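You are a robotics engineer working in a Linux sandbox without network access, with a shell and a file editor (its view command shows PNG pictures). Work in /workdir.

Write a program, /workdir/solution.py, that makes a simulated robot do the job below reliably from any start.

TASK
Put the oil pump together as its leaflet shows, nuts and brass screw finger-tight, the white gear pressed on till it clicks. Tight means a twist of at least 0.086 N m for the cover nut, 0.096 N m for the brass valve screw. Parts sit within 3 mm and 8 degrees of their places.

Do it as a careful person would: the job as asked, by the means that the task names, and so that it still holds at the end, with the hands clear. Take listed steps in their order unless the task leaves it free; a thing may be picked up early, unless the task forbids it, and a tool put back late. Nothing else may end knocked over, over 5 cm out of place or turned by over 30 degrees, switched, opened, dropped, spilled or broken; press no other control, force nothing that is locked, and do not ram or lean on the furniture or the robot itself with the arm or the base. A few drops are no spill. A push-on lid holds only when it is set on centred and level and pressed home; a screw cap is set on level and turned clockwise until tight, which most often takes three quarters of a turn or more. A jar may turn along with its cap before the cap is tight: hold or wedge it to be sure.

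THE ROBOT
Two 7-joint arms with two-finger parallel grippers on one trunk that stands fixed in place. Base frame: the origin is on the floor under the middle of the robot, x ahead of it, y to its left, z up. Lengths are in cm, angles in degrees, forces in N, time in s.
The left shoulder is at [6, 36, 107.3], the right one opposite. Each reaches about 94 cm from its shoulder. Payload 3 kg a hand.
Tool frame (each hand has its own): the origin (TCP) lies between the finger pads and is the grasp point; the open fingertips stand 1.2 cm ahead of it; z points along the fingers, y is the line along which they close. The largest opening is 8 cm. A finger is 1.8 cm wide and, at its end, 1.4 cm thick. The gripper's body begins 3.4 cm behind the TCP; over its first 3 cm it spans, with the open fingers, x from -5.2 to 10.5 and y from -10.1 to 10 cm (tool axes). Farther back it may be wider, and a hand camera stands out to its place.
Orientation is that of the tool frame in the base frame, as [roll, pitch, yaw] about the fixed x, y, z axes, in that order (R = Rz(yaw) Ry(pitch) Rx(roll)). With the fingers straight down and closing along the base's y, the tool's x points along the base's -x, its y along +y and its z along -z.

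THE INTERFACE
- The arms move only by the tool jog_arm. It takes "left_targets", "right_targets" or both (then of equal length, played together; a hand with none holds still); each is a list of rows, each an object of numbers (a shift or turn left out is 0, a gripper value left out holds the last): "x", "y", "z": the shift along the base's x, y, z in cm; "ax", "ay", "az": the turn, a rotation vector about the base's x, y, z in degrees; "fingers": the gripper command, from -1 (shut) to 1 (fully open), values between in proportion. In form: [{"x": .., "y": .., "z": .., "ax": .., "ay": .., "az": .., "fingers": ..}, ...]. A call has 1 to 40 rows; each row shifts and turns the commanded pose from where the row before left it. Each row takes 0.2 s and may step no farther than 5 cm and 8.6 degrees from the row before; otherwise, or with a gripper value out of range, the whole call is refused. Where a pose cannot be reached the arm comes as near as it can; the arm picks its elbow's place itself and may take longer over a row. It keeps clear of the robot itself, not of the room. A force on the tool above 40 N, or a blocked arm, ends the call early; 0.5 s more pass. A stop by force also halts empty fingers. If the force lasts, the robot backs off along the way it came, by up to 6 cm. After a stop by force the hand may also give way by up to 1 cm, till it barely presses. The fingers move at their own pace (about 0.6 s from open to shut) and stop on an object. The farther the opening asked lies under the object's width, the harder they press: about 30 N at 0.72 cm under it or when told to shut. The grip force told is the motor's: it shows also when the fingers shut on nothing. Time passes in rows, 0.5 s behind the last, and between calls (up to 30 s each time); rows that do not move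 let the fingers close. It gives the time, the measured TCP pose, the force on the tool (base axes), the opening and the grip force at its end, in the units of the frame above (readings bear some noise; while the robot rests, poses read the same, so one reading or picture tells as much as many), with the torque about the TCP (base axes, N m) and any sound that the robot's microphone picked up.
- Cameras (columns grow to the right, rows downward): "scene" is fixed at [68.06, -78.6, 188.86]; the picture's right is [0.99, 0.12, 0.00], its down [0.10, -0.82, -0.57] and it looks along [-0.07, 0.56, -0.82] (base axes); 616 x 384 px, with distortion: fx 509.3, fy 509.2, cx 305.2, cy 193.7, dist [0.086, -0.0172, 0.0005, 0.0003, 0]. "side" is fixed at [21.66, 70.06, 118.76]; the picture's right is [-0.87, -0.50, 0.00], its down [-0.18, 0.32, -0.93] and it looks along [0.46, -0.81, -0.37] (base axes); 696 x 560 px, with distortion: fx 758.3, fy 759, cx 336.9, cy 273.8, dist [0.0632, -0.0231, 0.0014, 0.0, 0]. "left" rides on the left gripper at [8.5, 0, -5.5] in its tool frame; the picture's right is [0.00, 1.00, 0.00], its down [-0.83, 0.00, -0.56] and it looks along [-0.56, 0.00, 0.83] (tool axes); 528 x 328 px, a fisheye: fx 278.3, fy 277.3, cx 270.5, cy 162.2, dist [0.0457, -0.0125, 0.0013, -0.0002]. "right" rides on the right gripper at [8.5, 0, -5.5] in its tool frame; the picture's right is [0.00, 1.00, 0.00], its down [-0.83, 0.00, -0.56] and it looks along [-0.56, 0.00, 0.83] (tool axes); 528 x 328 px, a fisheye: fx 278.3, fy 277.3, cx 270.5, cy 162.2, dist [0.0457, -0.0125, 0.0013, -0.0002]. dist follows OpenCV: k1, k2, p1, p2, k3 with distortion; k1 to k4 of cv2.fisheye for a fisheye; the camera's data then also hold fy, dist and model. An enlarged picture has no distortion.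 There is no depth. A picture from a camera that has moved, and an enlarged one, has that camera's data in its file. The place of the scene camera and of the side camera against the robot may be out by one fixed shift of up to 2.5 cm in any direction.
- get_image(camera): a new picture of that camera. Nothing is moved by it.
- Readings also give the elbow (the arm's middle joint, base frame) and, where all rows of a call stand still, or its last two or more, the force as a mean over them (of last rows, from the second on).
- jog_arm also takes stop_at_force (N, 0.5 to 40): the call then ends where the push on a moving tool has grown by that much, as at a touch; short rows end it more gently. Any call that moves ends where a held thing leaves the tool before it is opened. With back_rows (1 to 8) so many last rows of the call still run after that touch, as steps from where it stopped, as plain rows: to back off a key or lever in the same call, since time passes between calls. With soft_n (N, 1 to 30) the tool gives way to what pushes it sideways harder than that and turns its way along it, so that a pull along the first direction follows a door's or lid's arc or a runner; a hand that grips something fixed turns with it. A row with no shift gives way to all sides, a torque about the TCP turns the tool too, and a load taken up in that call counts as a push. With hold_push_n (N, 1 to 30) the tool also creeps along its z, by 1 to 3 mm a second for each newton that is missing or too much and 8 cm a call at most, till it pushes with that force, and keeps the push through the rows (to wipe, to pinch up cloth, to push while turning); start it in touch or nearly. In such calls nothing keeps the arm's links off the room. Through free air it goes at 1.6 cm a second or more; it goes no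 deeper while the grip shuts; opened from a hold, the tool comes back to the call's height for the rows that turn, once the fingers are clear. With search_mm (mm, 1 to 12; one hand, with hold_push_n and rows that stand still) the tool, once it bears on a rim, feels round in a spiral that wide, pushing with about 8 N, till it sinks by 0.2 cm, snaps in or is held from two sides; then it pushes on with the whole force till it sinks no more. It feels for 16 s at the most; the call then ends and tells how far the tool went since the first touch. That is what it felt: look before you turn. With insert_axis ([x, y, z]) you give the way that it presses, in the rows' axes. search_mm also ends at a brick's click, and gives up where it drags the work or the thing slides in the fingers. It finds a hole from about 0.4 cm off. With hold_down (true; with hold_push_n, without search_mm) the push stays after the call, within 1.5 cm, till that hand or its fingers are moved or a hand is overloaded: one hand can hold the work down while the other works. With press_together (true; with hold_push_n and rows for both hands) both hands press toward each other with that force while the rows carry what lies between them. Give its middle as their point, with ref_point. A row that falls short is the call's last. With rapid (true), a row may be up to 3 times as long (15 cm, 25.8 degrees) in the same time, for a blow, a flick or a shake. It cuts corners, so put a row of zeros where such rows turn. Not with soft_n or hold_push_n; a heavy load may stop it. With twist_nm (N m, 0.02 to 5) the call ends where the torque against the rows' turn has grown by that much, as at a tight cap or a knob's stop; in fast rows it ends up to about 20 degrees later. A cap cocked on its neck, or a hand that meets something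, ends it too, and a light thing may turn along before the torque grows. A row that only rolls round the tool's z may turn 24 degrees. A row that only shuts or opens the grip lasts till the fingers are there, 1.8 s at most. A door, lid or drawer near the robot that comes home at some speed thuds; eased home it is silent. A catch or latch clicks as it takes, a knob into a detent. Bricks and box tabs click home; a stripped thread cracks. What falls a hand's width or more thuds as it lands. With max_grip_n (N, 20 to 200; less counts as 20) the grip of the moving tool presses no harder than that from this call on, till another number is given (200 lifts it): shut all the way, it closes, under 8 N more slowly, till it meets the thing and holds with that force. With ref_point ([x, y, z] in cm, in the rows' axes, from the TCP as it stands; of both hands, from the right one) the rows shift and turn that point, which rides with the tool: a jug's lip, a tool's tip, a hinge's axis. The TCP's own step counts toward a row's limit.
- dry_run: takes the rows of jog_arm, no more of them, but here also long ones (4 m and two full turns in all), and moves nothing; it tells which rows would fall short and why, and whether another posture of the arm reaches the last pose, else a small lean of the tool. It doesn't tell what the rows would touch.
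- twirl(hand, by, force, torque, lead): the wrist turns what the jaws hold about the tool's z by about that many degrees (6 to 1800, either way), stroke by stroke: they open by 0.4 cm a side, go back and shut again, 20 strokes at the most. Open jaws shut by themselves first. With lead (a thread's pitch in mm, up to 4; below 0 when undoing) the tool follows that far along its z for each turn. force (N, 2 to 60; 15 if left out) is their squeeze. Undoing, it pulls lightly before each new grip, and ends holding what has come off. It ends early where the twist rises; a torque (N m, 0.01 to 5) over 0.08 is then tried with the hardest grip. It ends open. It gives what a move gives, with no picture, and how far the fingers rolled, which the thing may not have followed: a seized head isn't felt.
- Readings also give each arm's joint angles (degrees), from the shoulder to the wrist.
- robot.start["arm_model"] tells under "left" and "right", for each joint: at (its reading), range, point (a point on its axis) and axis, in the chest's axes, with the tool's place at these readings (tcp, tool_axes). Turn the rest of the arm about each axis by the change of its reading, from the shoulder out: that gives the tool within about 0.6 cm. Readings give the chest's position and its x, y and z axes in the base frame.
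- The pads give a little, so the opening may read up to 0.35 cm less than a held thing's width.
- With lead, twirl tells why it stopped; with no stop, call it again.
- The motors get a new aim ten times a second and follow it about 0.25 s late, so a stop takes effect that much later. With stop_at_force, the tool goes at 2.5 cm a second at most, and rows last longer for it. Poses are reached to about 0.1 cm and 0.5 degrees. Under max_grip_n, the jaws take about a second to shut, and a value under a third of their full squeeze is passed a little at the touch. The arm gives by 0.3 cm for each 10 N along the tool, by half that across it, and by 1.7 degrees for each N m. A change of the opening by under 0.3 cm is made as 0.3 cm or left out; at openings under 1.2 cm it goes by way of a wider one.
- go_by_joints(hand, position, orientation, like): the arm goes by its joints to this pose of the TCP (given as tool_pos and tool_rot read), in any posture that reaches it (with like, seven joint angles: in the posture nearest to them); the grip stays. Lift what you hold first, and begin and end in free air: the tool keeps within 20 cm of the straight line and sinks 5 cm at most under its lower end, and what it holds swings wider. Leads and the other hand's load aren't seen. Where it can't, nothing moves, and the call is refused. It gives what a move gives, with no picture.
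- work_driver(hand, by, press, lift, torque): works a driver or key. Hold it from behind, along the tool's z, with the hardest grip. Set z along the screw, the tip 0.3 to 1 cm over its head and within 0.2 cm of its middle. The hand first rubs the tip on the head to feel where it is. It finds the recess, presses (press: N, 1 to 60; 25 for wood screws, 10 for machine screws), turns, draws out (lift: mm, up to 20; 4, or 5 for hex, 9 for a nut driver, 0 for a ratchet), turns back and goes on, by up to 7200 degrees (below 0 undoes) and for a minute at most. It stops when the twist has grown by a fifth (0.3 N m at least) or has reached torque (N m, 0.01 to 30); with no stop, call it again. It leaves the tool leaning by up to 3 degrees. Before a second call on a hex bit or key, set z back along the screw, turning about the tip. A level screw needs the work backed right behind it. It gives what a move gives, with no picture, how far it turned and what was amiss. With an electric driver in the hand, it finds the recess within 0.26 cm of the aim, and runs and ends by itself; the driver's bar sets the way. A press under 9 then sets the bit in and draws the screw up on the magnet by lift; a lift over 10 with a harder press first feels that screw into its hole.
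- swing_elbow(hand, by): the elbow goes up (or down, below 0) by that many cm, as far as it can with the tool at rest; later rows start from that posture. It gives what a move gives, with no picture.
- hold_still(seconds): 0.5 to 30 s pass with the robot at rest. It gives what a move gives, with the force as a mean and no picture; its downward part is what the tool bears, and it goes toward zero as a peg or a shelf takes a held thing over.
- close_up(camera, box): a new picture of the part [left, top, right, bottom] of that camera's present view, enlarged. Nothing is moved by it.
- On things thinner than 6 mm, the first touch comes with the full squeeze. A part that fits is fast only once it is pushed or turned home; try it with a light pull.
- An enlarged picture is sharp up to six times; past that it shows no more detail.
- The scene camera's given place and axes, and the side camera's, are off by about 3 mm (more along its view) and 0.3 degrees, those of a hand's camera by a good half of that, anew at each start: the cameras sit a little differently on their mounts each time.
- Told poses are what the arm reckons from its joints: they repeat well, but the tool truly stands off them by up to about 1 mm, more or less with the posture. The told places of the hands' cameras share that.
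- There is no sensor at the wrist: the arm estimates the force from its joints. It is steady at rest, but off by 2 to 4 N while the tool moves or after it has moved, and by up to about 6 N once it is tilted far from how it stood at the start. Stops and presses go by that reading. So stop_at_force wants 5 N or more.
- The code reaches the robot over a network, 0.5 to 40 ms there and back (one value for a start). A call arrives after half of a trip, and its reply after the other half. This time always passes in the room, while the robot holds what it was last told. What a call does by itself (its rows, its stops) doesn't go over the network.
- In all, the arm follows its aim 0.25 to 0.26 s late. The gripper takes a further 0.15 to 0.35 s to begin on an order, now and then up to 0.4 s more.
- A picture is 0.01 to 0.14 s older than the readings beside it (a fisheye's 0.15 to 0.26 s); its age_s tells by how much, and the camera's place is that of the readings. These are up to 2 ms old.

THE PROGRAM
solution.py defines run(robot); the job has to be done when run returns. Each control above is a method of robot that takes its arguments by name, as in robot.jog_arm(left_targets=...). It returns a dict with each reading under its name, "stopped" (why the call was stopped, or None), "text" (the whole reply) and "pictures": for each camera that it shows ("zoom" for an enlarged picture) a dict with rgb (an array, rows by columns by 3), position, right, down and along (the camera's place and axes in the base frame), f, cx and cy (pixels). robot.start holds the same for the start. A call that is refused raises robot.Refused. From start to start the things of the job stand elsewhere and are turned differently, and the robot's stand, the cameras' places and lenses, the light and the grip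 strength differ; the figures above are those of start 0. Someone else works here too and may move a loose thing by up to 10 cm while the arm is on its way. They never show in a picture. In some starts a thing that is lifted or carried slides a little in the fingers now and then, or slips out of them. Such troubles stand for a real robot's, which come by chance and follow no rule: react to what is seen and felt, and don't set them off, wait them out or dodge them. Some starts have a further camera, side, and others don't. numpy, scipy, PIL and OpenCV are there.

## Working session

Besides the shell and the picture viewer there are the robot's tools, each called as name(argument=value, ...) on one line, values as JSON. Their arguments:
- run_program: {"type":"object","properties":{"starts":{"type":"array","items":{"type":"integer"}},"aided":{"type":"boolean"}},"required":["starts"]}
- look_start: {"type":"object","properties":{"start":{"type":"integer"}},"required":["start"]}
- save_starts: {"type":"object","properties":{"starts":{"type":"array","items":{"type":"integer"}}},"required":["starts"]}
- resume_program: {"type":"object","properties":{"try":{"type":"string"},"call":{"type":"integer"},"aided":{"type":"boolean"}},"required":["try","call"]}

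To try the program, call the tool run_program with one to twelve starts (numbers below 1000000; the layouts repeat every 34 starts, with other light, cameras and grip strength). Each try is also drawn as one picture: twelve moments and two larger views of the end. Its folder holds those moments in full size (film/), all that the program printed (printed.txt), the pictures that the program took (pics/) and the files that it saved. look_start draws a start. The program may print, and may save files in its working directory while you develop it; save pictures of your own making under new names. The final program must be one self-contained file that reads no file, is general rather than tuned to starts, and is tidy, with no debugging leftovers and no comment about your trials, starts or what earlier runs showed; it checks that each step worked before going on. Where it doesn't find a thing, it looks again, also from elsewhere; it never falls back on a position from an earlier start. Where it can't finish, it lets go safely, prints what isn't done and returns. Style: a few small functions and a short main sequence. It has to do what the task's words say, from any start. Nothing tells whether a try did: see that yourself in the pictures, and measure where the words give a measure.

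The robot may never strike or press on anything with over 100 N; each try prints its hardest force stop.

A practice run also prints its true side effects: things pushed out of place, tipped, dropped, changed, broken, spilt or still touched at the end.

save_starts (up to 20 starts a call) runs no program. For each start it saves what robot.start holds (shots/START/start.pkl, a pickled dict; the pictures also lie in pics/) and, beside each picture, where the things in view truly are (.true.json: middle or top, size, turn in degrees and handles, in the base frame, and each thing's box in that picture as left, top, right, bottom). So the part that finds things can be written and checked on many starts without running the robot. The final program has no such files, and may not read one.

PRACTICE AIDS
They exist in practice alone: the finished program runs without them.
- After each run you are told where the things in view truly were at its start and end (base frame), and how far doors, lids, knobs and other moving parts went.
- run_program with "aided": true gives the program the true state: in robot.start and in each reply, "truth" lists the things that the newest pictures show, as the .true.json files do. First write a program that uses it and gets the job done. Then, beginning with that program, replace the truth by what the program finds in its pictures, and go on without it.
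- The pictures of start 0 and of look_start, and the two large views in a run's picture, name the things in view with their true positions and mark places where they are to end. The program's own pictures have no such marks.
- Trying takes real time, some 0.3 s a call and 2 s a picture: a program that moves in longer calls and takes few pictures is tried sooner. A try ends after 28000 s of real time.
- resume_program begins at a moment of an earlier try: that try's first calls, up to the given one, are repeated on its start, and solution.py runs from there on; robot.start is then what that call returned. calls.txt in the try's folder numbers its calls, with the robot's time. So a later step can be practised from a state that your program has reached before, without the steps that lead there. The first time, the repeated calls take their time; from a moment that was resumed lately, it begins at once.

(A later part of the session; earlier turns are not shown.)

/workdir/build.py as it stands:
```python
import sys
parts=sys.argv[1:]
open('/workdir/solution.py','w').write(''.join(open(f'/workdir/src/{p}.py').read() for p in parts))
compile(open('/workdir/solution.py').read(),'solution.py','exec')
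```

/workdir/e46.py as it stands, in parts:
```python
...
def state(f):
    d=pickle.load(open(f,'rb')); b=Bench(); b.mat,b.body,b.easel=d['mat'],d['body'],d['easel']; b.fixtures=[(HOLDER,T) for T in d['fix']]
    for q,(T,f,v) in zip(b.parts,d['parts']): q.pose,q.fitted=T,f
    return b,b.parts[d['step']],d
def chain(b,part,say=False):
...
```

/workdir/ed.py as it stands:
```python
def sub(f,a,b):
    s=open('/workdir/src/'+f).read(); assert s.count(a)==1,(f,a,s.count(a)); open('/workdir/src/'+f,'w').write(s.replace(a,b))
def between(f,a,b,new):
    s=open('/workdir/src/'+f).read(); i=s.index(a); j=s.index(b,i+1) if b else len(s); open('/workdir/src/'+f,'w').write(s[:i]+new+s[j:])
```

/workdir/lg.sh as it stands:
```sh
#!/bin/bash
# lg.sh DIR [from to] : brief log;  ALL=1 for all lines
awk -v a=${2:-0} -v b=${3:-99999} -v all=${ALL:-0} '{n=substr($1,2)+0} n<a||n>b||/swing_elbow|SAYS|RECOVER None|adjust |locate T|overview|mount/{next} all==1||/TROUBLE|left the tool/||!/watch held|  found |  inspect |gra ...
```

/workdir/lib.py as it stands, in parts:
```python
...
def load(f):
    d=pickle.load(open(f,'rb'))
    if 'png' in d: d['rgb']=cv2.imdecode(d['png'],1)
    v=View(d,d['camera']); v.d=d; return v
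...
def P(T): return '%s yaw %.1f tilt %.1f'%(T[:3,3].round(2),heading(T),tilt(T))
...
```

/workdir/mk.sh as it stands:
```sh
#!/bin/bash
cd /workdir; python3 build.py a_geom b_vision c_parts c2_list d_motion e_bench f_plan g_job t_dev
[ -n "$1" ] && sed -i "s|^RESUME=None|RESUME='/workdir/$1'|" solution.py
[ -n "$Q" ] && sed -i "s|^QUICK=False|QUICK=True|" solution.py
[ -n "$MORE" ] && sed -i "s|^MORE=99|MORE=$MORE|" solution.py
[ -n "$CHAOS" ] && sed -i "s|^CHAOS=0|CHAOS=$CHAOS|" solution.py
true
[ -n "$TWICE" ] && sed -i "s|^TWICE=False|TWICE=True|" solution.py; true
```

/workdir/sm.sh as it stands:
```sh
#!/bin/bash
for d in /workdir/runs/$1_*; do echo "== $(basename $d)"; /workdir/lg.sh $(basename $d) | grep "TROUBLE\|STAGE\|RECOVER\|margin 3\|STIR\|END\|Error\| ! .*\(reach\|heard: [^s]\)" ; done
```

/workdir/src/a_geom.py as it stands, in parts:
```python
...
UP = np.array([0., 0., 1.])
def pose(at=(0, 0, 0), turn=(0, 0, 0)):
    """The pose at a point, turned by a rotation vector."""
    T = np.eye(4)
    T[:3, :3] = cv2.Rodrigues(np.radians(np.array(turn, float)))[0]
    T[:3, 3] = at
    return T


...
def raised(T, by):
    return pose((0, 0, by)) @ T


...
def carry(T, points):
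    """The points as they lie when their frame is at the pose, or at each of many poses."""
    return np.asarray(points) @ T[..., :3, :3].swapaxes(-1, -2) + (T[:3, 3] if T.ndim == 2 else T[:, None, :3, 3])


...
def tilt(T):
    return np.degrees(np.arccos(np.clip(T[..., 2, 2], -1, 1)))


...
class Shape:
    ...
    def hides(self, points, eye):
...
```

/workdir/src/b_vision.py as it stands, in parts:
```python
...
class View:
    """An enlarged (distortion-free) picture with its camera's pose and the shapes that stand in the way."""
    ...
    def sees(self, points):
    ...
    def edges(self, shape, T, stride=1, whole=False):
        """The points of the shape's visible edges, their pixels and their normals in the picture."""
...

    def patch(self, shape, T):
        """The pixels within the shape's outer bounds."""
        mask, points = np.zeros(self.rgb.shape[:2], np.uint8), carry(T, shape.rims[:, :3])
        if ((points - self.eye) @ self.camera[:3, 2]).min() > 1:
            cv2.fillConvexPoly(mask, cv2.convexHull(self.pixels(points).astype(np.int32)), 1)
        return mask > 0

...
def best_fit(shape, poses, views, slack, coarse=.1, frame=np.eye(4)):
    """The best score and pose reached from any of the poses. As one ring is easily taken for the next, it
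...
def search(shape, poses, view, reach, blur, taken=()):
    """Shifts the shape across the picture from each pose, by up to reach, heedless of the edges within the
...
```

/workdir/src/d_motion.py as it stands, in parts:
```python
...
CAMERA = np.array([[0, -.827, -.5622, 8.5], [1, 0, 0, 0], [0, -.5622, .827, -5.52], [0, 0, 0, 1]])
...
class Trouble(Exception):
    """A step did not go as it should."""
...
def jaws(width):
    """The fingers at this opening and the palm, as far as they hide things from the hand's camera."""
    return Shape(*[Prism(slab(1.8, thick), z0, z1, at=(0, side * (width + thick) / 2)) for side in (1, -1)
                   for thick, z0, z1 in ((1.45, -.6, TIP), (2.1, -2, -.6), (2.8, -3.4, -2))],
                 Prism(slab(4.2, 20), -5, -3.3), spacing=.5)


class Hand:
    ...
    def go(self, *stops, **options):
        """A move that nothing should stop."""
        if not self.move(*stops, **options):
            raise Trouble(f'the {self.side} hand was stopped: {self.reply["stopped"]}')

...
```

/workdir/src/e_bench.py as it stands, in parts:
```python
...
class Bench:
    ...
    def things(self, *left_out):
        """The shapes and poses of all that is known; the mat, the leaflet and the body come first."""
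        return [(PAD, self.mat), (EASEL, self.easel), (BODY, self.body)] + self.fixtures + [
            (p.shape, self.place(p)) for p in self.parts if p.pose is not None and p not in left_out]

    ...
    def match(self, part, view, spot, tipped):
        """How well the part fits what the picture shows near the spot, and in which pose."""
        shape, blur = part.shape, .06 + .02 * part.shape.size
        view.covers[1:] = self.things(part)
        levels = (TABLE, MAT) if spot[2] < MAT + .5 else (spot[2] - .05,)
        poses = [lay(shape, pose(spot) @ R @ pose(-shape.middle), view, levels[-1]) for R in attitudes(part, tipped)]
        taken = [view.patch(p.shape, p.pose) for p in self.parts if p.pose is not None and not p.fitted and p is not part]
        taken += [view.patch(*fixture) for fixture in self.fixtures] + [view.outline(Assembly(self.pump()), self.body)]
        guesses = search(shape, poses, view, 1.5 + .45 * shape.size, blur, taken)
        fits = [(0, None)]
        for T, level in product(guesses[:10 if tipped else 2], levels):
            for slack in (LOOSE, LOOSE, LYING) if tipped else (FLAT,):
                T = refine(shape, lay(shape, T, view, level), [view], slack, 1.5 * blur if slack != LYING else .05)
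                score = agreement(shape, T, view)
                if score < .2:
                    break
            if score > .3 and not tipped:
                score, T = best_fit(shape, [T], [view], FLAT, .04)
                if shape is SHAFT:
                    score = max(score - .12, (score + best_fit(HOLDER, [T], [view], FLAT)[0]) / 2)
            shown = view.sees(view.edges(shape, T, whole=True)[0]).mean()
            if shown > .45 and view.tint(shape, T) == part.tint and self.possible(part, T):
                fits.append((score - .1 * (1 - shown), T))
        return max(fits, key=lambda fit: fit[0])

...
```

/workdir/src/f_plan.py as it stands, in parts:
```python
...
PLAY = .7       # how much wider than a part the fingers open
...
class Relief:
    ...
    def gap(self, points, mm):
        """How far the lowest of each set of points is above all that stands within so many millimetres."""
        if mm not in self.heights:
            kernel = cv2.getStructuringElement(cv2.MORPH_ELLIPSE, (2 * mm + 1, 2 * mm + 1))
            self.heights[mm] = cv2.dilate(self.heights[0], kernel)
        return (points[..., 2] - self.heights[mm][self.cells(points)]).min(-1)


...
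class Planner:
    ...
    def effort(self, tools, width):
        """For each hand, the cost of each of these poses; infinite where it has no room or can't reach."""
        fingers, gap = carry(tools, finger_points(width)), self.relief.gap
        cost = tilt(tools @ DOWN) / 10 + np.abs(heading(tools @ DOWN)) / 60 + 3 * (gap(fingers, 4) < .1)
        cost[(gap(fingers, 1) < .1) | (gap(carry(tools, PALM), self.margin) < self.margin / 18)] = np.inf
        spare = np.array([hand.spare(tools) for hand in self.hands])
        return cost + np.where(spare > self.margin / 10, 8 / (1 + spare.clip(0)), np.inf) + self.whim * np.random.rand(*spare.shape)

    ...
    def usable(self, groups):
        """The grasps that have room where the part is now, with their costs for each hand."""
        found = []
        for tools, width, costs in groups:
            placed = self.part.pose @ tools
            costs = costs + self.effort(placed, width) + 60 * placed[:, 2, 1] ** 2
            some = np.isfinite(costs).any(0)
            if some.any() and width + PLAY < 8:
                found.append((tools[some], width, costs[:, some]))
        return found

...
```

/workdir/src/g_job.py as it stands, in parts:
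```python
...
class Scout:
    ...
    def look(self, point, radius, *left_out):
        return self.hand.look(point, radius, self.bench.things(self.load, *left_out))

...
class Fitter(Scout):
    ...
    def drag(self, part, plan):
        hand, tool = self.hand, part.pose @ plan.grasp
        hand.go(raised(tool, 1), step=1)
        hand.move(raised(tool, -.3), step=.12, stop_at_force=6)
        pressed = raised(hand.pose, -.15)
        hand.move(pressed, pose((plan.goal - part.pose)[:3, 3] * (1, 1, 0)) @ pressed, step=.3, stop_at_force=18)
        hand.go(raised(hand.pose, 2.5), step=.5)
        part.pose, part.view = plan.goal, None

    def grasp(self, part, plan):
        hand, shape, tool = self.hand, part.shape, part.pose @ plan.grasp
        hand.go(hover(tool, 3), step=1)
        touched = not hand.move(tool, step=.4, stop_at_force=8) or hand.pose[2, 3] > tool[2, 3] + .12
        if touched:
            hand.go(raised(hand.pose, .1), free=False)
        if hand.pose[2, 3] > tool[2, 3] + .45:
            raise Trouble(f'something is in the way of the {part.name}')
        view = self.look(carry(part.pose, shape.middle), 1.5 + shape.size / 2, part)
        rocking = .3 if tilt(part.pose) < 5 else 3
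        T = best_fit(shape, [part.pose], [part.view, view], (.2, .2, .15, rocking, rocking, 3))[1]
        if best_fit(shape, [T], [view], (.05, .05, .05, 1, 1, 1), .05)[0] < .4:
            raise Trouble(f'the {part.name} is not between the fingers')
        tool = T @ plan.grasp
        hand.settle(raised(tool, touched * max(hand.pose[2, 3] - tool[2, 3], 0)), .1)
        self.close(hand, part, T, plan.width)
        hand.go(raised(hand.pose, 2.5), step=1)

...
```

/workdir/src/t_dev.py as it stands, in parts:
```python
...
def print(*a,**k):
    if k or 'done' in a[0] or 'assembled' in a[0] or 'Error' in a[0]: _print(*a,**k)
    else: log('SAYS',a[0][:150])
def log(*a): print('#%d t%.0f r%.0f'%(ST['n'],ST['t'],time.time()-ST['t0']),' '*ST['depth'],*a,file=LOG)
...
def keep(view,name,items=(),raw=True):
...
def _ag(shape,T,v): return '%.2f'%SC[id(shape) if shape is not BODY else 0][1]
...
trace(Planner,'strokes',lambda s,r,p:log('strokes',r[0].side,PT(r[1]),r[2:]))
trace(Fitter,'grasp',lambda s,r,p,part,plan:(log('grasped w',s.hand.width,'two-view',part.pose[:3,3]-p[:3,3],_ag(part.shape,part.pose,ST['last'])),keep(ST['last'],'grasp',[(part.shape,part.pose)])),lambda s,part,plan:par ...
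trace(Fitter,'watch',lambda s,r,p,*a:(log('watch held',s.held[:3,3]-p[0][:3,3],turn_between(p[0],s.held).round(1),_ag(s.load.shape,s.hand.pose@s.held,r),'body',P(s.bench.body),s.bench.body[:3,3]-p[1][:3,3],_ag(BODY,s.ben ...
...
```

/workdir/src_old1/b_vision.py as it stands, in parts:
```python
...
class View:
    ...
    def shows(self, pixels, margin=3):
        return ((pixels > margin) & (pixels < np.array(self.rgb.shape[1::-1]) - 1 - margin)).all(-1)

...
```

View /workdir/v/a.png

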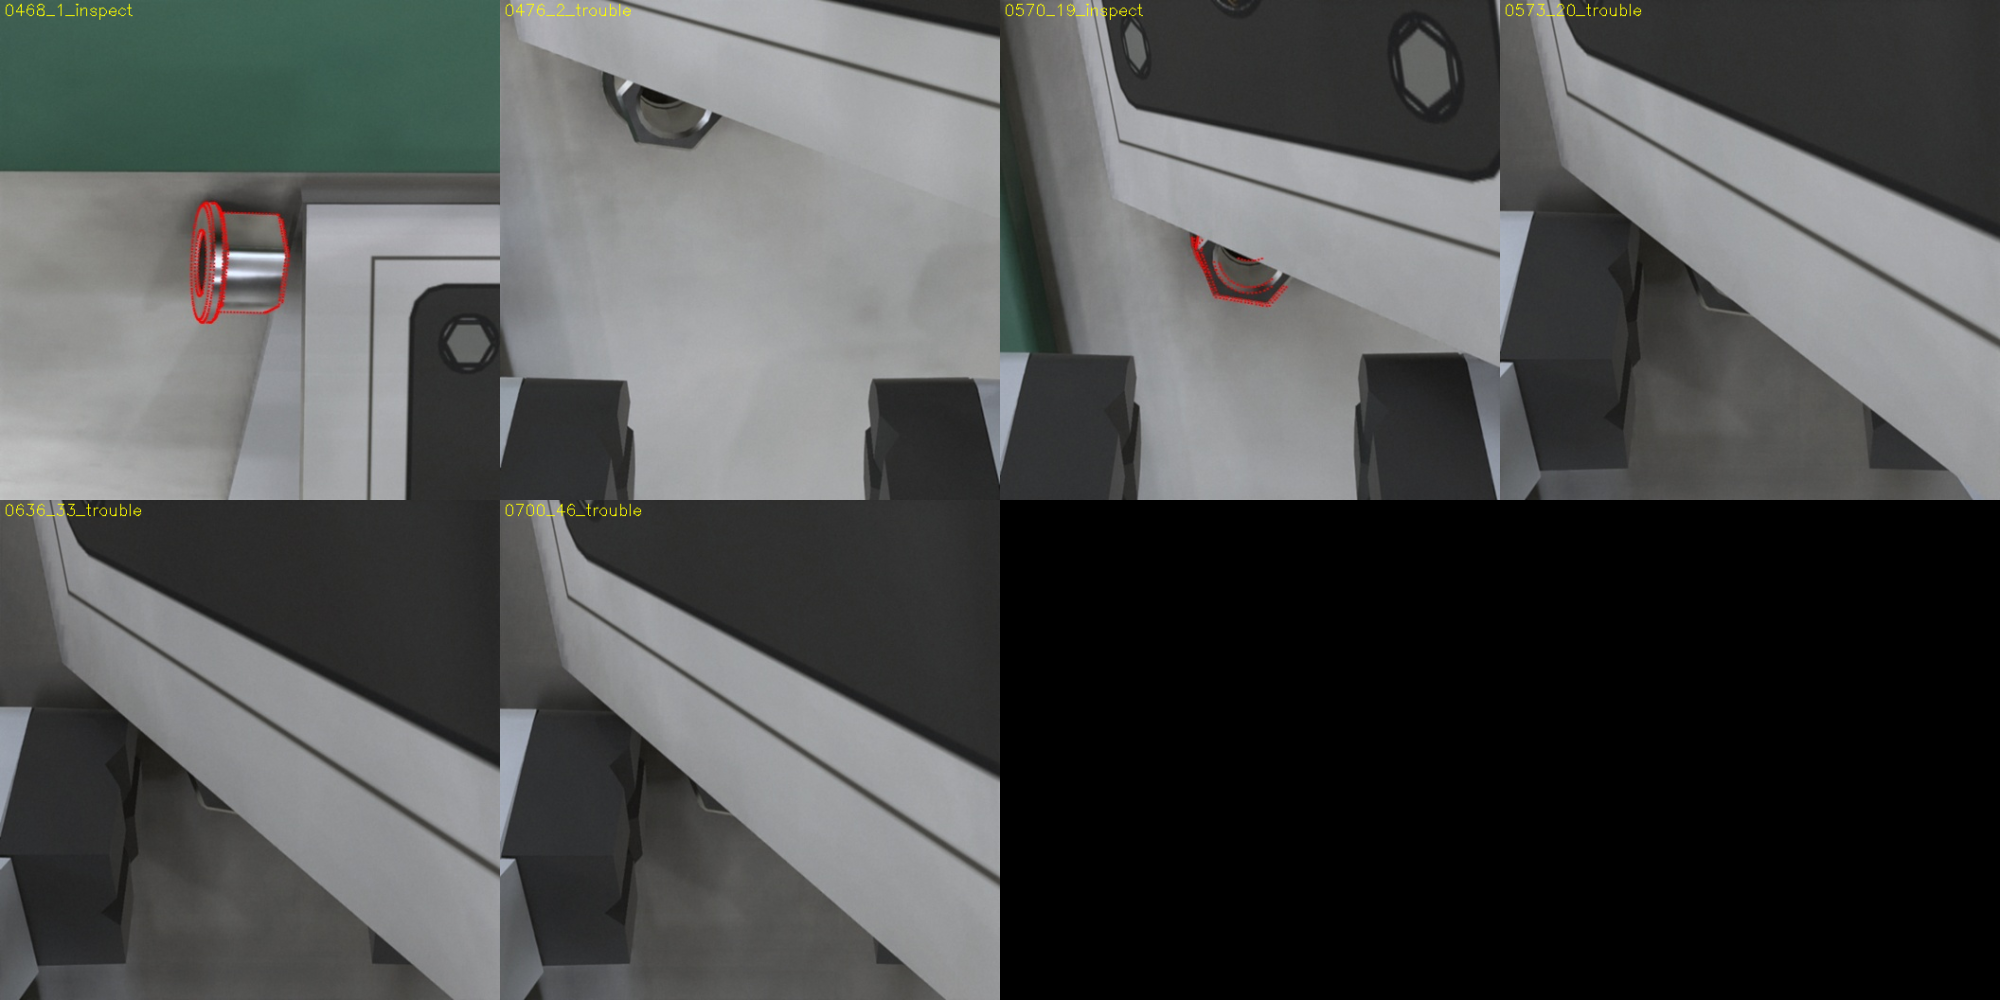

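```bash
cd /workdir; python3 - <<'E'
from ed import *
sub('b_vision.py',"""    def patch(self, shape, T):
""","""    def shows(self, shape, T):
        \"\"\"The share of the shape's edges that nothing else hides.\"\"\"
        return self.sees(self.edges(shape, T, whole=True)[0]).mean()

    def patch(self, shape, T):
""")
sub('e_bench.py',"shown = view.sees(view.edges(shape, T, whole=True)[0]).mean()","shown = view.shows(shape, T)")
sub('g_job.py',"if best_fit(shape, [T], [view], (.05, .05, .05, 1, 1, 1), .05)[0] < .4:","if view.shows(shape, T) > .5 and best_fit(shape, [T], [view], (.05, .05, .05, 1, 1, 1), .05)[0] < .4:")
sub('f_plan.py',"""        found = []
        for tools, width, costs in groups:
            placed = self.part.pose @ tools
            costs = costs + self.effort(placed, width) + 60 * placed[:, 2, 1] ** 2
""","""        found, middle = [], carry(self.part.pose, self.part.shape.middle)
        for tools, width, costs in groups:
            placed = self.part.pose @ tools
            sight = np.linspace(middle, (placed @ CAMERA)[:, :3, 3] + 4 * UP, 10, axis=1)[:, 1:]
            costs = costs + self.effort(placed, width) + 60 * placed[:, 2, 1] ** 2 + 8 * (self.relief.gap(sight, 0) < 0)
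""")
sub('g_job.py',"""        hand, tool = self.hand, part.pose @ plan.grasp
        hand.go(raised(tool, 1), step=1)
""","""        hand, tool, shift = self.hand, part.pose @ plan.grasp, (plan.goal - part.pose)[:3, 3] * (1, 1, 0)
        hand.go(raised(tool, 1), step=1)
""")
sub('g_job.py',"pose((plan.goal - part.pose)[:3, 3] * (1, 1, 0)) @ pressed","pose(shift) @ pressed")
sub('g_job.py',"part.pose, part.view = plan.goal, None\n","part.pose, part.view = pose(shift / 2) @ part.pose, None    # it may have lagged behind\n")
E
python3 - <<'E'
exec(open("/workdir/e46.py").read().split("if __name__")[0])
for f in ('runs/039_start124/state_566.pkl','runs/038_start124/state_460.pkl'):
    b,part,d=state(f); print(P(part.pose)); print(chain(b,part,True))
E
grep -E "^#(8[0-3][0-9]|79[0-9]|78[0-9]) " runs/039_start124/log.txt | cut -c1-190 | head -40
```

```text
[ 85.62 -25.68  73.99] yaw -169.4 tilt 0.8
  29.3 right True w1.56 [ 85.46 -26.55  75.48] yaw -99.2 tilt 30.4 m 7 0.5s [3.6  0.   4.91] yaw 100.0 tilt 0.0
['direct']
[ 84.85 -26.11  74.82] yaw 107.7 tilt 92.2
  10.2 right False w-0.70 [ 84.84 -26.93  76.99] yaw 0.0 tilt 30.0 m 7 3.2s [ 86.35 -28.7   74.82] yaw 107.7 tilt 92.2
  52.2 right False w1.70 [ 86.18 -28.07  75.91] yaw -94.6 tilt 17.4 m 7 1.1s [ 73.03 -26.91  76.05] yaw -143.9 tilt 90.0
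  20.5 right False w1.70 [ 72.3  -26.91  76.95] yaw 0.0 tilt 32.0 m 7 1.4s [ 72.48 -27.23  75.66] yaw 126.1 tilt 35.0
  7.5 right True w1.30 [ 72.39 -26.87  76.75] yaw -23.9 tilt 5.0 m 7 0.6s [3.6  0.   4.91] yaw 170.0 tilt 0.0
['drag', 't90', 't35', 'direct']
#785 t1150 r1086    grasped w 1.21 two-view [0.02  0.065 0.287] 0.57
#789 t1161 r1098    watch held [0.148 0.041 0.104] [-0.3 -2.  -0. ] 0.59 body [75.51 -4.05 75.23] h-0.9 t0.3 [-0.069  0.004  0.004] 0.68
#791 t1164 r1102    watch held [-0.004  0.014 -0.001] [-0.5 -1.1  0.2] 0.60 body [75.53 -4.04 75.24] h-0.8 t0.3 [0.02  0.005 0.01 ] 0.67
#793 t1166 r1106    watch held [-0.007 -0.001 -0.005] [-0.2 -0.7  0.2] 0.59 body [75.53 -4.04 75.25] h-0.8 t0.3 [0.005 0.006 0.013] 0.67
#795 t1170 r1111        ! jog_arm [77.96, -3.89, 82.49] [0.1, -0.1, 1.6] ['stopped in row 5 (right hand): ']
#796 t1172 r1114        ! jog_arm [77.96, -3.89, 82.48] [0.3, 0.1, 1.8] ['stopped in row 5 (right hand): ']
#796 t1172 r1114    lower short 0.55 foot [ 3.61 -0.    5.9 ] h-80.2 t0.4 [0.3, 0.1, 1.8]
#797 t1174 r1120    STIR foot [ 3.62 -0.01  5.91] h-80.2 t0.5 [-0.3, -0.8, 6.0]
#798 t1176 r1123        ! jog_arm [77.96, -3.89, 82.48] [0.7, 0.1, 2.4] ['stopped in row 5 (right hand): ']
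#798 t1176 r1123    lower short 0.55 foot [ 3.62 -0.01  5.91] h-80.2 t0.4 [0.7, 0.1, 2.4]
#801 t1179 r1130    watch held [-0.028 -0.019 -0.018] [-0.2 -1.4  0.1] 0.59 body [75.5  -4.02 75.31] h-0.8 t0.3 [-0.028  0.019  0.061] 0.69
#803 t1182 r1135    watch held [0.004 0.022 0.003] [-0.5 -0.8  1. ] 0.59 body [75.53 -4.05 75.27] h-0.7 t0.2 [ 0.029 -0.031 -0.037] 0.69
#805 t1184 r1138    watch held [-0.011  0.006 -0.008] [-0.7 -1.2  0.5] 0.57 body [75.51 -4.02 75.27] h-0.8 t0.3 [-0.017  0.029  0.001] 0.70
#807 t1188 r1143        ! jog_arm [77.87, -3.91, 82.44] [-1.6, -0.9, 0.1] ['stopped in row 5 (right hand): ']
#808 t1190 r1146        ! jog_arm [77.87, -3.92, 82.44] [-1.8, -0.8, -0.1] ['stopped in row 5 (right hand): ']
#808 t1190 r1146    lower short 0.56 foot [ 3.58 -0.02  5.91] h-80.0 t0.2 [-1.8, -0.8, -0.1]
#809 t1193 r1151    STIR foot [ 3.59 -0.02  5.91] h-80.0 t0.4 [0.4, -0.7, 2.7]
#810 t1194 r1155        ! jog_arm [77.86, -3.92, 82.43] [-1.1, -1.3, -0.2] ['stopped in row 6 (right hand): ']
#810 t1194 r1155    lower short 0.55 foot [ 3.58 -0.02  5.91] h-80.1 t0.6 [-1.1, -1.3, -0.2]
#813 t1198 r1161    watch held [ 0.027 -0.012  0.018] [-0.1 -1.8  0.2] 0.62 body [75.51 -4.01 75.27] h-0.8 t0.3 [-0.005  0.01  -0.002] 0.72
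#815 t1200 r1165    watch held [-0.001 -0.002 -0.001] [ 0.1 -0.6  0.2] 0.59 body [75.48 -4.   75.24] h-0.8 t0.3 [-0.029  0.011 -0.03 ] 0.70
#817 t1203 r1170    watch held [0.005 0.012 0.003] [-0.3  0.2 -0.2] 0.59 body [75.5  -3.98 75.25] h-0.8 t0.2 [0.019 0.013 0.012] 0.69
#819 t1207 r1174        ! jog_arm [77.83, -3.92, 82.4] [1.0, -1.9, 0.3] ['stopped in row 5 (right hand): ']
#820 t1208 r1177        ! jog_arm [77.83, -3.92, 82.4] [1.0, -1.9, 0.5] ['stopped in row 5 (right hand): ']
#820 t1208 r1177    lower short 0.59 foot [ 3.66 -0.05  5.95] h-80.0 t0.3 [1.0, -1.9, 0.5]
#821 t1211 r1182    STIR foot [ 3.66 -0.05  5.95] h-80.0 t0.4 [0.2, -2.6, 4.2]
#822 t1212 r1185        ! jog_arm [77.83, -3.92, 82.4] [0.6, -2.0, 0.9] ['stopped in row 4 (right hand): ']
#822 t1212 r1185    lower short 0.59 foot [ 3.66 -0.04  5.95] h-79.9 t0.3 [0.6, -2.0, 0.9]
#823 t1214 r1189    TROUBLE in put_in the cover nut does not go in
#823 t1214 r1189  SAYS cover nut: the cover nut does not go in
#823 t1214 r1189  RECOVER cover nut 1.21
#828 t1232 r1205        ! jog_arm [85.44, -27.03, 75.57] [-1.9, 1.2, 3.9] ['stopped in row 14 (right hand): ']
#829 t1233 r1206    lower short 0.05 foot [ 10.38 -21.57  -0.8 ] h12.3 t0.7 [-1.8, 1.3, 3.8]
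#830 t1235 r1207   set down [ 85.58 -25.62  74.29] h11.4 t0.2
#833 t1243 r1212    locate True [72.59 -4.92 75.19] h-0.0 t0.0 [75.43 -4.07 75.21] h-1.5 t0.2 [83.51 -3.87 73.99] h0.8 t0.0
#836 t1250 r1216    adjust [72.56 -4.92 75.19] h0.1 t0.0 [83.67 -3.92 73.99] h1.3 t0.0
#837 t1250 r1217   overview [75.57 -4.05 75.24] h-0.7 t0.3
#837 t1250 r1217   survey
```

```bash
cd /workdir; python3 - <<'E'
from ed import *
between('g_job.py',"        view = self.look(carry(part.pose, shape.middle), 1.5 + shape.size / 2, part)\n","        tool = T @ plan.grasp\n","""        T, view = part.pose, self.look(carry(part.pose, shape.middle), 1.5 + shape.size / 2, part)
        if view.shows(shape, T) > .45:
            rocking = .3 if tilt(T) < 5 else 3
            T = best_fit(shape, [T], [part.view, view], (.2, .2, .15, rocking, rocking, 3))[1]
            if best_fit(shape, [T], [view], (.05, .05, .05, 1, 1, 1), .05)[0] < .4:
                raise Trouble(f'the {part.name} is not between the fingers')
""")
sub('t_dev.py',"_ag(part.shape,part.pose,ST['last'])),keep(ST['last'],'grasp'","_ag(part.shape,part.pose,ST['last']),'shown %.2f'%ST['last'].shows(part.shape,part.pose)),keep(ST['last'],'grasp'")
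E
cat > e51.py <<'E'
exec(open("e46.py").read().split("if __name__")[0])
res=collections.defaultdict(list)
for d in sorted(glob.glob('runs/038_*')):
    L=open(d+'/log.txt').read().split('\n'); part=None
    for l in L:
        m=re.search(r'^#(\d+).*==== step (\d+)',l)
        if m: b,part,_=state(f'{d}/state_{m[1]}.pkl')
        m=re.search(r'plan .* w([\d.]+) ',l)
        if m: w=float(m[1])
        m=re.search(r'^#(\d+).*grasped w',l)
        if m:
            k=pickle.load(open(glob.glob(f'{d}/%04d_*_grasp.pkl'%int(m[1]))[0],'rb'))
            v=View(dict(rgb=cv2.imdecode(k['png'],1),f=k['f'],cx=k['cx'],cy=k['cy']),k['camera'],[(jaws(w+PLAY),k['tool'])]+b.things(part))
            res[part.name].append(round(float(v.shows(part.shape,k['poses'][0])),2))
for k,v in res.items(): print(k,sorted(v))
E
python3 e51.py
```

```text
outer rotor [0.74, 0.78, 0.99, 1.0, 1.0, 1.0, 1.0, 1.0, 1.0]
inner rotor [0.68, 0.8, 0.92, 1.0, 1.0, 1.0, 1.0, 1.0, 1.0]
shaft [0.9, 0.91, 0.91, 0.91, 0.92, 0.92, 0.92, 0.93]
cover [0.76, 0.76, 0.78, 0.8, 0.81, 0.81, 0.82, 0.84]
cover nut [1.0, 1.0, 1.0, 1.0, 1.0, 1.0, 1.0, 1.0, 1.0, 1.0, 1.0, 1.0, 1.0, 1.0, 1.0, 1.0]
drive gear [1.0, 1.0, 1.0, 1.0, 1.0, 1.0, 1.0]
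relief plunger [0.72, 0.76, 1.0, 1.0, 1.0, 1.0, 1.0, 1.0, 1.0, 1.0]
relief spring [0.78, 0.81, 0.88, 1.0, 1.0, 1.0, 1.0]
valve screw [0.93, 1.0, 1.0, 1.0, 1.0, 1.0, 1.0]
```

```bash
cd /workdir; ./mk.sh; grep -nE "^(TWICE|QUICK|CHAOS|RESUME)=" solution.py
```

```text
1538:RESUME=None
1631:QUICK=False
1642:CHAOS=0
1659:TWICE=False
```

run_program(starts=[125,126,127,128,129,130,131,132])

```text
start 125: the program ran to its end; ended at 1257 s after 676 calls; force stops 0; side effects: none; picture: runs/040_start125/film.png
truly, at the start (base frame, cm): outer rotor middle [80.4, 16.1, 74.7], turned 163.0 degrees; inner rotor middle [55.7, -4.9, 75.1], turned -103.0 degrees; pump shaft middle [72.0, 16.5, 78.3], turned -90.0 degrees; pump cover middle [64.8, -32.5, 76.0], turned 139.0 degrees; relief plunger middle [62.8, 22.4, 74.9], turned -25.0 degrees; blue relief spring middle [55.8, 7.2, 74.9], turned 139.0 degrees; cover nut middle [71.6, -23.8, 75.7], turned -170.0 degrees; cover nut middle [75.2, -33.9, 75.7], turned 3.0 degrees; white drive gear middle [61.7, -44.5, 74.7], turned -62.0 degrees; brass valve screw middle [67.8, 1.2, 76.1], turned 139.0 degrees; oil pump body middle [70.7, -10.0, 78.2], turned -90.0 degrees; oil pump leaflet middle [88.1, -10.0, 87.3], turned -90.0 degrees
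truly, at the end (base frame, cm): outer rotor middle [70.6, -9.0, 78.5], turned -165.0 degrees; inner rotor middle [70.6, -9.2, 78.5], turned 87.0 degrees; pump shaft middle [70.6, -9.2, 79.5], turned -93.0 degrees; pump cover middle [70.6, -9.2, 80.0], turned 88.0 degrees; relief plunger middle [70.4, -14.2, 77.5], turned -164.0 degrees; blue relief spring middle [70.4, -14.2, 79.3], turned -175.0 degrees; cover nut middle [67.0, -9.1, 80.6], turned -134.0 degrees; cover nut middle [74.2, -9.4, 80.6], turned -3.0 degrees; white drive gear middle [70.6, -9.2, 81.9], turned -123.0 degrees; brass valve screw middle [70.4, -14.2, 81.4], turned -102.0 degrees; bucket tappet middle [43.7, -67.5, 75.1], turned -90.0 degrees; bucket tappet middle [49.5, -67.5, 75.1], turned -90.0 degrees; red exhaust camshaft middle [56.8, -71.5, 77.4], turned -90.0 degrees; blue inlet camshaft middle [65.2, -71.5, 77.4], turned -90.0 degrees
The oil pump is assembled.

start 126: the program ran to its end; ended at 1277 s after 657 calls; force stops 0; side effects: none; picture: runs/040_start126/film.png
truly, at the start (base frame, cm): outer rotor middle [60.8, 11.1, 75.9], turned -114.0 degrees; inner rotor middle [56.0, -3.7, 75.9], turned 166.0 degrees; pump shaft middle [67.0, 21.5, 78.3], turned -90.0 degrees; pump cover middle [62.7, -18.1, 76.0], turned -105.0 degrees; relief plunger middle [72.6, 27.1, 74.6], turned 163.0 degrees; blue relief spring middle [56.5, 16.8, 76.1], turned -67.0 degrees; cover nut middle [68.5, -27.8, 75.7], turned 103.0 degrees; cover nut middle [50.8, -16.5, 74.5], turned 6.0 degrees; white drive gear middle [55.9, -38.5, 75.3], turned -175.0 degrees; brass valve screw middle [69.8, 8.5, 76.1], turned 13.0 degrees; oil pump body middle [65.7, -5.0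, 78.2], turned -90.0 degrees; oil pump leaflet middle [83.1, -5.0, 87.3], turned -90.0 degrees
truly, at the end (base frame, cm): outer rotor middle [65.8, -4.0, 78.5], turned -91.0 degrees; inner rotor middle [65.8, -4.3, 78.5], turned 88.0 degrees; pump shaft middle [65.8, -4.3, 79.5], turned -92.0 degrees; pump cover middle [65.8, -4.3, 80.0], turned -91.0 degrees; relief plunger middle [65.6, -9.3, 77.5], turned -172.0 degrees; blue relief spring middle [65.7, -9.3, 79.3], turned -1.0 degrees; cover nut middle [69.4, -4.3, 80.6], turned 102.0 degrees; cover nut middle [62.2, -4.2, 80.6], turned -19.0 degrees; white drive gear middle [65.8, -4.3, 81.9], turned -91.0 degrees; brass valve screw middle [65.7, -9.3, 81.4], turned -51.0 degrees; bucket tappet middle [44.5, -62.5, 75.1], turned -90.0 degrees; bucket tappet middle [38.7, -62.5, 75.1], turned -90.0 degrees; red exhaust camshaft middle [51.8, -66.5, 77.4], turned -90.0 degrees; blue inlet camshaft middle [60.2, -66.5, 77.4], turned -90.0 degrees; camshaft rest middle [56.0, -67.3, 75.5], turned -90.0 degrees
The oil pump is assembled.

start 127: the program ran to its end; ended at 1275 s after 726 calls; force stops 0; side effects: none; picture: runs/040_start127/film.png
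truly, at the start (base frame, cm): outer rotor middle [56.0, 18.9, 75.9], turned -179.0 degrees; inner rotor middle [63.0, 8.1, 75.9], turned -69.0 degrees; pump shaft middle [67.0, 16.5, 78.3], turned -90.0 degrees; pump cover middle [58.2, -27.4, 76.0], turned 108.0 degrees; relief plunger middle [56.7, 10.8, 76.1], turned -35.0 degrees; blue relief spring middle [62.6, 4.0, 76.1], turned -172.0 degrees; cover nut middle [68.6, 3.5, 75.7], turned -105.0 degrees; cover nut middle [55.8, -13.3, 75.7], turned -42.0 degrees; white drive gear middle [63.9, -43.5, 74.7], turned -155.0 degrees; brass valve screw middle [74.7, 22.7, 74.9], turned 84.0 degrees; oil pump body middle [65.7, -10.0, 78.2], turned -90.0 degrees; oil pump leaflet middle [83.5, -8.3, 87.3], turned -90.0 degrees
truly, at the end (base frame, cm): outer rotor middle [65.7, -9.0, 78.5], turned 125.0 degrees; inner rotor middle [65.7, -9.3, 78.5], turned 179.0 degrees; pump shaft middle [65.7, -9.3, 79.5], turned -91.0 degrees; pump cover middle [65.7, -9.3, 80.0], turned 90.0 degrees; relief plunger middle [65.6, -14.3, 77.5], turned 12.0 degrees; blue relief spring middle [65.6, -14.3, 79.3], turned -125.0 degrees; cover nut middle [62.1, -9.2, 80.6], turned -134.0 degrees; cover nut middle [69.3, -9.3, 80.6], turned -73.0 degrees; white drive gear middle [65.7, -9.3, 81.9], turned -80.0 degrees; brass valve screw middle [65.6, -14.3, 81.4], turned -51.0 degrees; bucket tappet middle [44.5, -67.5, 75.1], turned -90.0 degrees; bucket tappet middle [38.7, -67.5, 75.1], turned -90.0 degrees; red exhaust camshaft middle [51.8, -71.5, 77.4], turned -90.0 degrees; blue inlet camshaft middle [60.2, -71.5, 77.4], turned -90.0 degrees; camshaft rest middle [56.0, -72.3, 75.5], turned -90.0 degrees
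The oil pump is assembled.

start 128: the program ran to its end; ended at 1702 s after 1021 calls; force stops 0; side effects: none; picture: runs/040_start128/film.png
truly, at the start (base frame, cm): outer rotor middle [71.1, 16.8, 75.9], turned -173.0 degrees; inner rotor middle [65.4, 4.7, 75.9], turned -174.0 degrees; pump shaft middle [77.0, 21.5, 78.3], turned -90.0 degrees; pump cover middle [74.3, -26.0, 76.0], turned 28.0 degrees; relief plunger middle [76.1, 7.7, 76.1], turned 16.0 degrees; blue relief spring middle [67.5, 24.4, 76.1], turned -119.0 degrees; cover nut middle [63.2, -25.6, 75.7], turned 32.0 degrees; cover nut middle [67.2, -41.6, 74.5], turned 165.0 degrees; white drive gear middle [64.2, -12.9, 75.9], turned 150.0 degrees; brass valve screw middle [71.8, 7.9, 76.1], turned 136.0 degrees; oil pump body middle [75.7, -5.0, 78.2], turned -90.0 degrees; oil pump leaflet middle [93.1, -5.0, 87.3], turned -90.0 degrees; bucket tappet middle [54.5, -62.5, 75.1], turned -90.0 degrees; bucket tappet middle [48.7, -62.5, 75.1], turned -90.0 degrees; red exhaust camshaft middle [61.8, -66.5, 77.4], turned -90.0 degrees
truly, at the end (base frame, cm): outer rotor middle [75.4, -3.9, 78.5], turned 127.0 degrees; inner rotor middle [75.4, -4.1, 78.5], turned 176.0 degrees; pump shaft middle [75.4, -4.1, 79.5], turned -100.0 degrees; pump cover middle [75.4, -4.0, 80.0], turned 90.0 degrees; relief plunger middle [75.4, -9.1, 77.5], turned 27.0 degrees; blue relief spring middle [75.4, -9.1, 79.3], turned -172.0 degrees; cover nut middle [71.8, -4.1, 80.6], turned 58.0 degrees; cover nut middle [79.0, -4.1, 80.6], turned 177.0 degrees; white drive gear middle [75.4, -4.1, 81.9], turned 150.0 degrees; brass valve screw middle [75.4, -9.1, 81.4],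 turned -101.0 degrees; bucket tappet middle [48.7, -62.5, 75.1], turned -90.0 degrees; bucket tappet middle [54.5, -62.5, 75.1], turned -90.0 degrees; red exhaust camshaft middle [61.8, -66.5, 77.4], turned -90.0 degrees; blue inlet camshaft middle [70.2, -66.5, 77.4], turned -90.0 degrees; camshaft rest middle [66.0, -67.3, 75.5], turned -90.0 degrees
The oil pump is assembled.

start 129: the program ran to its end; ended at 1323 s after 756 calls; force stops 0; side effects: none; picture: runs/040_start129/film.png
truly, at the start (base frame, cm): outer rotor middle [66.3, -15.3, 75.9], turned -177.0 degrees; inner rotor middle [76.9, 5.0, 75.9], turned 88.0 degrees; pump shaft middle [77.0, 16.5, 78.3], turned -90.0 degrees; pump cover middle [72.7, -44.1, 74.8], turned 122.0 degrees; relief plunger middle [67.9, 14.6, 76.1], turned 179.0 degrees; blue relief spring middle [71.7, 14.6, 76.1], turned 112.0 degrees; cover nut middle [78.2, 0.8, 75.7], turned 34.0 degrees; cover nut middle [90.1, -37.1, 74.5], turned -111.0 degrees; white drive gear middle [72.9, -32.8, 75.9], turned -158.0 degrees; brass valve screw middle [73.2, -25.2, 76.1], turned -131.0 degrees; oil pump body middle [75.7, -10.0, 78.2], turned -90.0 degrees
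truly, at the end (base frame, cm): outer rotor middle [75.7, -9.3, 78.5], turned -162.0 degrees; inner rotor middle [75.7, -9.6, 78.5], turned 90.0 degrees; pump shaft middle [75.7, -9.6, 79.5], turned -93.0 degrees; pump cover middle [75.7, -9.6, 80.0], turned 90.0 degrees; relief plunger middle [75.7, -14.6, 77.5], turned -137.0 degrees; blue relief spring middle [75.7, -14.6, 79.3], turned 107.0 degrees; cover nut middle [72.1, -9.6, 80.6], turned -2.0 degrees; cover nut middle [79.3, -9.6, 80.6], turned -140.0 degrees; white drive gear middle [75.7, -9.6, 81.9], turned -157.0 degrees; brass valve screw middle [75.7, -14.6, 81.4], turned 130.0 degrees; bucket tappet middle [48.7, -67.5, 75.1], turned -90.0 degrees; bucket tappet middle [54.5, -67.5, 75.1], turned -90.0 degrees; red exhaust camshaft middle [61.8, -71.5, 77.4], turned -90.0 degrees
The oil pump is assembled.

start 130: the program ran to its end; ended at 1220 s after 649 calls; force stops 0; side effects: none; picture: runs/040_start130/film.png
truly, at the start (base frame, cm): outer rotor middle [80.5, 4.7, 75.9], turned 75.0 degrees; inner rotor middle [80.0, 11.4, 75.9], turned 26.0 degrees; pump shaft middle [82.0, 16.5, 78.3], turned -90.0 degrees; pump cover middle [81.7, -26.8, 76.0], turned -31.0 degrees; relief plunger middle [72.6, 6.0, 76.1], turned -93.0 degrees; blue relief spring middle [70.7, 1.6, 76.1], turned -4.0 degrees; cover nut middle [71.8, -9.5, 75.7], turned 73.0 degrees; cover nut middle [81.7, -36.8, 75.7], turned -81.0 degrees; white drive gear middle [73.0, -38.6, 75.9], turned 172.0 degrees; brass valve screw middle [69.5, -2.6, 76.1], turned -31.0 degrees; oil pump body middle [80.7, -10.0, 78.2], turned -90.0 degrees
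truly, at the end (base frame, cm): outer rotor middle [80.5, -9.0, 78.5], turned 52.0 degrees; inner rotor middle [80.5, -9.3, 78.5], turned -93.0 degrees; pump shaft middle [80.5, -9.3, 79.5], turned -96.0 degrees; pump cover middle [80.5, -9.3, 80.0], turned -93.0 degrees; relief plunger middle [80.2, -14.3, 77.5], turned -46.0 degrees; blue relief spring middle [80.3, -14.3, 79.3], turned 41.0 degrees; cover nut middle [76.9, -9.1, 80.6], turned 46.0 degrees; cover nut middle [84.1, -9.5, 80.6], turned -73.0 degrees; white drive gear middle [80.5, -9.3, 81.9], turned 172.0 degrees; brass valve screw middle [80.3, -14.3, 81.4], turned 78.0 degrees; bucket tappet middle [53.7, -67.5, 75.1], turned -90.0 degrees; bucket tappet middle [59.5, -67.5, 75.1], turned -90.0 degrees
The oil pump is assembled.

start 131: the program ran to its end; ended at 1225 s after 637 calls; force stops 0; side effects: none; picture: runs/040_start131/film.png
truly, at the start (base frame, cm): outer rotor middle [66.8, 18.8, 75.6], turned 23.0 degrees; inner rotor middle [73.5, 10.2, 75.9], turned -142.0 degrees; pump shaft middle [82.0, 16.5, 78.3], turned -90.0 degrees; pump cover middle [81.9, -38.8, 76.0], turned -154.0 degrees; relief plunger middle [77.0, 3.8, 76.1], turned -16.0 degrees; blue relief spring middle [80.0, -23.6, 76.1], turned 25.0 degrees; cover nut middle [72.1, -18.2, 75.7], turned -41.0 degrees; cover nut middle [68.0, -5.6, 75.7], turned 4.0 degrees; white drive gear middle [71.3, -28.1, 75.9], turned -73.0 degrees; brass valve screw middle [75.8, -22.1, 76.1], turned 175.0 degrees; oil pump body middle [80.7, -10.0, 78.2], turned -90.0 degrees
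truly, at the end (base frame, cm): outer rotor middle [81.2, -9.2, 78.5], turned 49.0 degrees; inner rotor middle [81.2, -9.5, 78.5], turned -93.0 degrees; pump shaft middle [81.2, -9.5, 79.5], turned -96.0 degrees; pump cover middle [81.1, -9.5, 80.0], turned -93.0 degrees; relief plunger middle [80.8, -14.5, 77.5], turned 31.0 degrees; blue relief spring middle [80.8, -14.4, 79.3], turned 50.0 degrees; cover nut middle [77.6, -9.2, 80.6], turned -70.0 degrees; cover nut middle [84.7, -9.7, 80.6], turned -10.0 degrees; white drive gear middle [81.2, -9.5, 81.9], turned -68.0 degrees; brass valve screw middle [80.9, -14.4, 81.4], turned -103.0 degrees; bucket tappet middle [53.7, -67.5, 75.1], turned -90.0 degrees; bucket tappet middle [59.5, -67.5, 75.1], turned -90.0 degrees
The oil pump is assembled.

start 132: the program ran to its end; ended at 1648 s after 792 calls; force stops 0; side effects: none; picture: runs/040_start132/film.png
truly, at the start (base frame, cm): outer rotor middle [75.0, 25.1, 75.9], turned -132.0 degrees; inner rotor middle [82.5, 17.1, 75.9], turned 151.0 degrees; pump shaft middle [82.0, 26.5, 78.3], turned -90.0 degrees; pump cover middle [69.0, -1.9, 76.0], turned 23.0 degrees; relief plunger middle [80.7, 21.7, 76.1], turned -80.0 degrees; blue relief spring middle [78.7, 11.1, 76.1], turned 154.0 degrees; cover nut middle [75.7, -16.2, 75.7], turned -168.0 degrees; cover nut middle [65.7, -14.6, 74.7], turned 87.0 degrees; white drive gear middle [70.3, -24.1, 75.9], turned -165.0 degrees; brass valve screw middle [85.9, 35.7, 74.9], turned 62.0 degrees; bucket tappet middle [59.5, -57.5, 75.1], turned -90.0 degrees; bucket tappet middle [53.7, -57.5, 75.1], turned -90.0 degrees; red exhaust camshaft middle [66.8, -61.5, 77.4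], turned -90.0 degrees; oil pump body middle [80.7, 0.0, 78.2], turned -90.0 degrees; blue inlet camshaft middle [75.2, -61.5, 77.4], turned -90.0 degrees
truly, at the end (base frame, cm): outer rotor middle [78.9, -0.4, 78.5], turned -170.0 degrees; inner rotor middle [78.8, -0.7, 78.5], turned 79.0 degrees; pump shaft middle [78.8, -0.7, 79.5], turned -101.0 degrees; pump cover middle [78.8, -0.7, 80.0], turned 79.0 degrees; relief plunger middle [77.9, -5.6, 77.5], turned -151.0 degrees; blue relief spring middle [77.9, -5.6, 79.3], turned 101.0 degrees; cover nut middle [75.2, 0.0, 80.6], turned 159.0 degrees; cover nut middle [82.3, -1.3, 80.6], turned 51.0 degrees; white drive gear middle [78.8, -0.7, 81.9], turned -170.0 degrees; brass valve screw middle [77.9, -5.6, 81.4], turned 39.0 degrees; bucket tappet middle [53.7, -57.5, 75.1], turned -90.0 degrees; bucket tappet middle [59.5, -57.5, 75.1], turned -90.0 degrees; red exhaust camshaft middle [66.8, -61.5, 77.4], turned -90.0 degrees
The oil pump is assembled.
```

```bash
cd /workdir; ./sm.sh 040 | cut -c1-200 | head -80
```

```text
== 040_start125
#109 t130 plan 12.6 right STAGE t5 w2.3 [54.54 -4.6 75.99] y168 l50 > [ 62.81 -22.93 77.31] y0 l35 margin 7
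#676 t1257 END 376 MB cpu 266
== 040_start126
#480 t921 plan 20.6 left STAGE t160 w1.2 [72.72 27.7 75.44] y74 l36 > [61.97 14.09 77.03] y0 l35 margin 7
#485 t938 plan 20.5 left STAGE t160 w1.2 [72.7 27.71 75.43] y73 l35 > [61.89 14.04 77.03] y0 l35 margin 7
#657 t1277 END 366 MB cpu 217
== 040_start127
#83 t86 TROUBLE in grasp the left hand was stopped: stopped in row 5 (left hand): the held thing left the tool
#83 t86 RECOVER outer rotor 2.78
#726 t1275 END 390 MB cpu 214
== 040_start128
#88 t89 TROUBLE in grasp the left hand was stopped: stopped in row 5 (left hand): the held thing left the tool
#88 t89 RECOVER outer rotor 3.13
#239 t308 TROUBLE in grasp the right hand was stopped: stopped in row 5 (right hand): the held thing left the tool
#239 t308 RECOVER cover 0.0
#322 t402 TROUBLE in put_in the right hand was stopped: stopped in row 3 (right hand): the held thing left the tool
#322 t402 RECOVER cover 0.0
#657 t1060 TROUBLE in measure the pump body is not where it was
#757 t1208 STIR foot [-0.01 -5.05 5.63] h9.7 t0.2 [0.6, 1.3, -0.6]
#786 t1268 STIR foot [ 0.02 -5.1 5.54] h-60.0 t0.1 [-0.8, -0.3, 1.6]
#800 t1303 TROUBLE in grasp the right hand was stopped: stopped in row 5 (right hand): the held thing left the tool
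#800 t1303 RECOVER valve screw 0.5
#868 t1384 plan 46.2 left STAGE t90 w2.2 [70.18 6.26 77.18] y42 l13 > [72.17 13.82 77.24] y-0 l5 margin 7
#871 t1394 plan 47.3 left STAGE t105 w2.2 [70.65 6.31 76.69] y42 l30 > [72.29 13.82 76.99] y-0 l15 margin 7
#883 t1416 plan 38.2 left STAGE t90 w2.2 [71.96 13.84 76.69] y-0 l10 > [72.13 10.82 76.7 ] y0 l5 margin 7
#886 t1421 plan 20.0 left STAGE t15 w2.2 [71.72 13.81 76.65] y0 l30 > [72.16 11.28 77.05] y90 l45 margin 7
#1021 t1702 END 421 MB cpu 422
== 040_start129
#302 t503 plan 16.5 right direct w1.6 [ 89.59 -37.31 75.69] y29 l30 > [78.57 -9.58 81.77] y22 l30 margin 3
#528 t942 STIR foot [-0.04 -5.02 5.68] h20.2 t0.3 [0.0, -0.4, 3.9]
#543 t966 STIR foot [ 0.07 -4.94 5.74] h20.2 t0.3 [-0.3, 0.3, 2.6]
#555 t985 STIR foot [-0.07 -5.09 5.74] h20.1 t0.1 [-1.4, 0.2, 3.4]
#557 t988 TROUBLE in put_in the relief spring does not go in
#557 t988 RECOVER relief spring 1.08
#756 t1323 END 325 MB cpu 190
== 040_start130
#507 t928 STIR foot [ 0.05 -5.01 5.46] h50.1 t0.2 [-0.6, 1.3, 1.7]
#649 t1220 END 327 MB cpu 154
== 040_start131
#501 t935 STIR foot [-0. -4.95 5.52] h49.6 t0.2 [-0.2, -4.4, -1.7]
#637 t1225 END 323 MB cpu 199
== 040_start132
#113 t187 STIR foot [0. 0.23 3.44] h-17.9 t0.3 [-2.1, 1.0, 1.0]
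#328 t626 plan 23.5 right STAGE t30 w1.7 [ 65.07 -14.75 75.48] y11 l21 > [ 77.12 -19. 76.94] y-90 l45 margin 7
#332 t642 plan 23.4 right STAGE t30 w1.7 [ 65.12 -14.81 75.42] y11 l21 > [ 77.13 -19. 76.94] y-90 l45 margin 7
#434 t916 TROUBLE in measure the pump body is not where it was
#575 t1222 TROUBLE in inspect the relief spring is not where it was
#792 t1648 END 372 MB cpu 294
```

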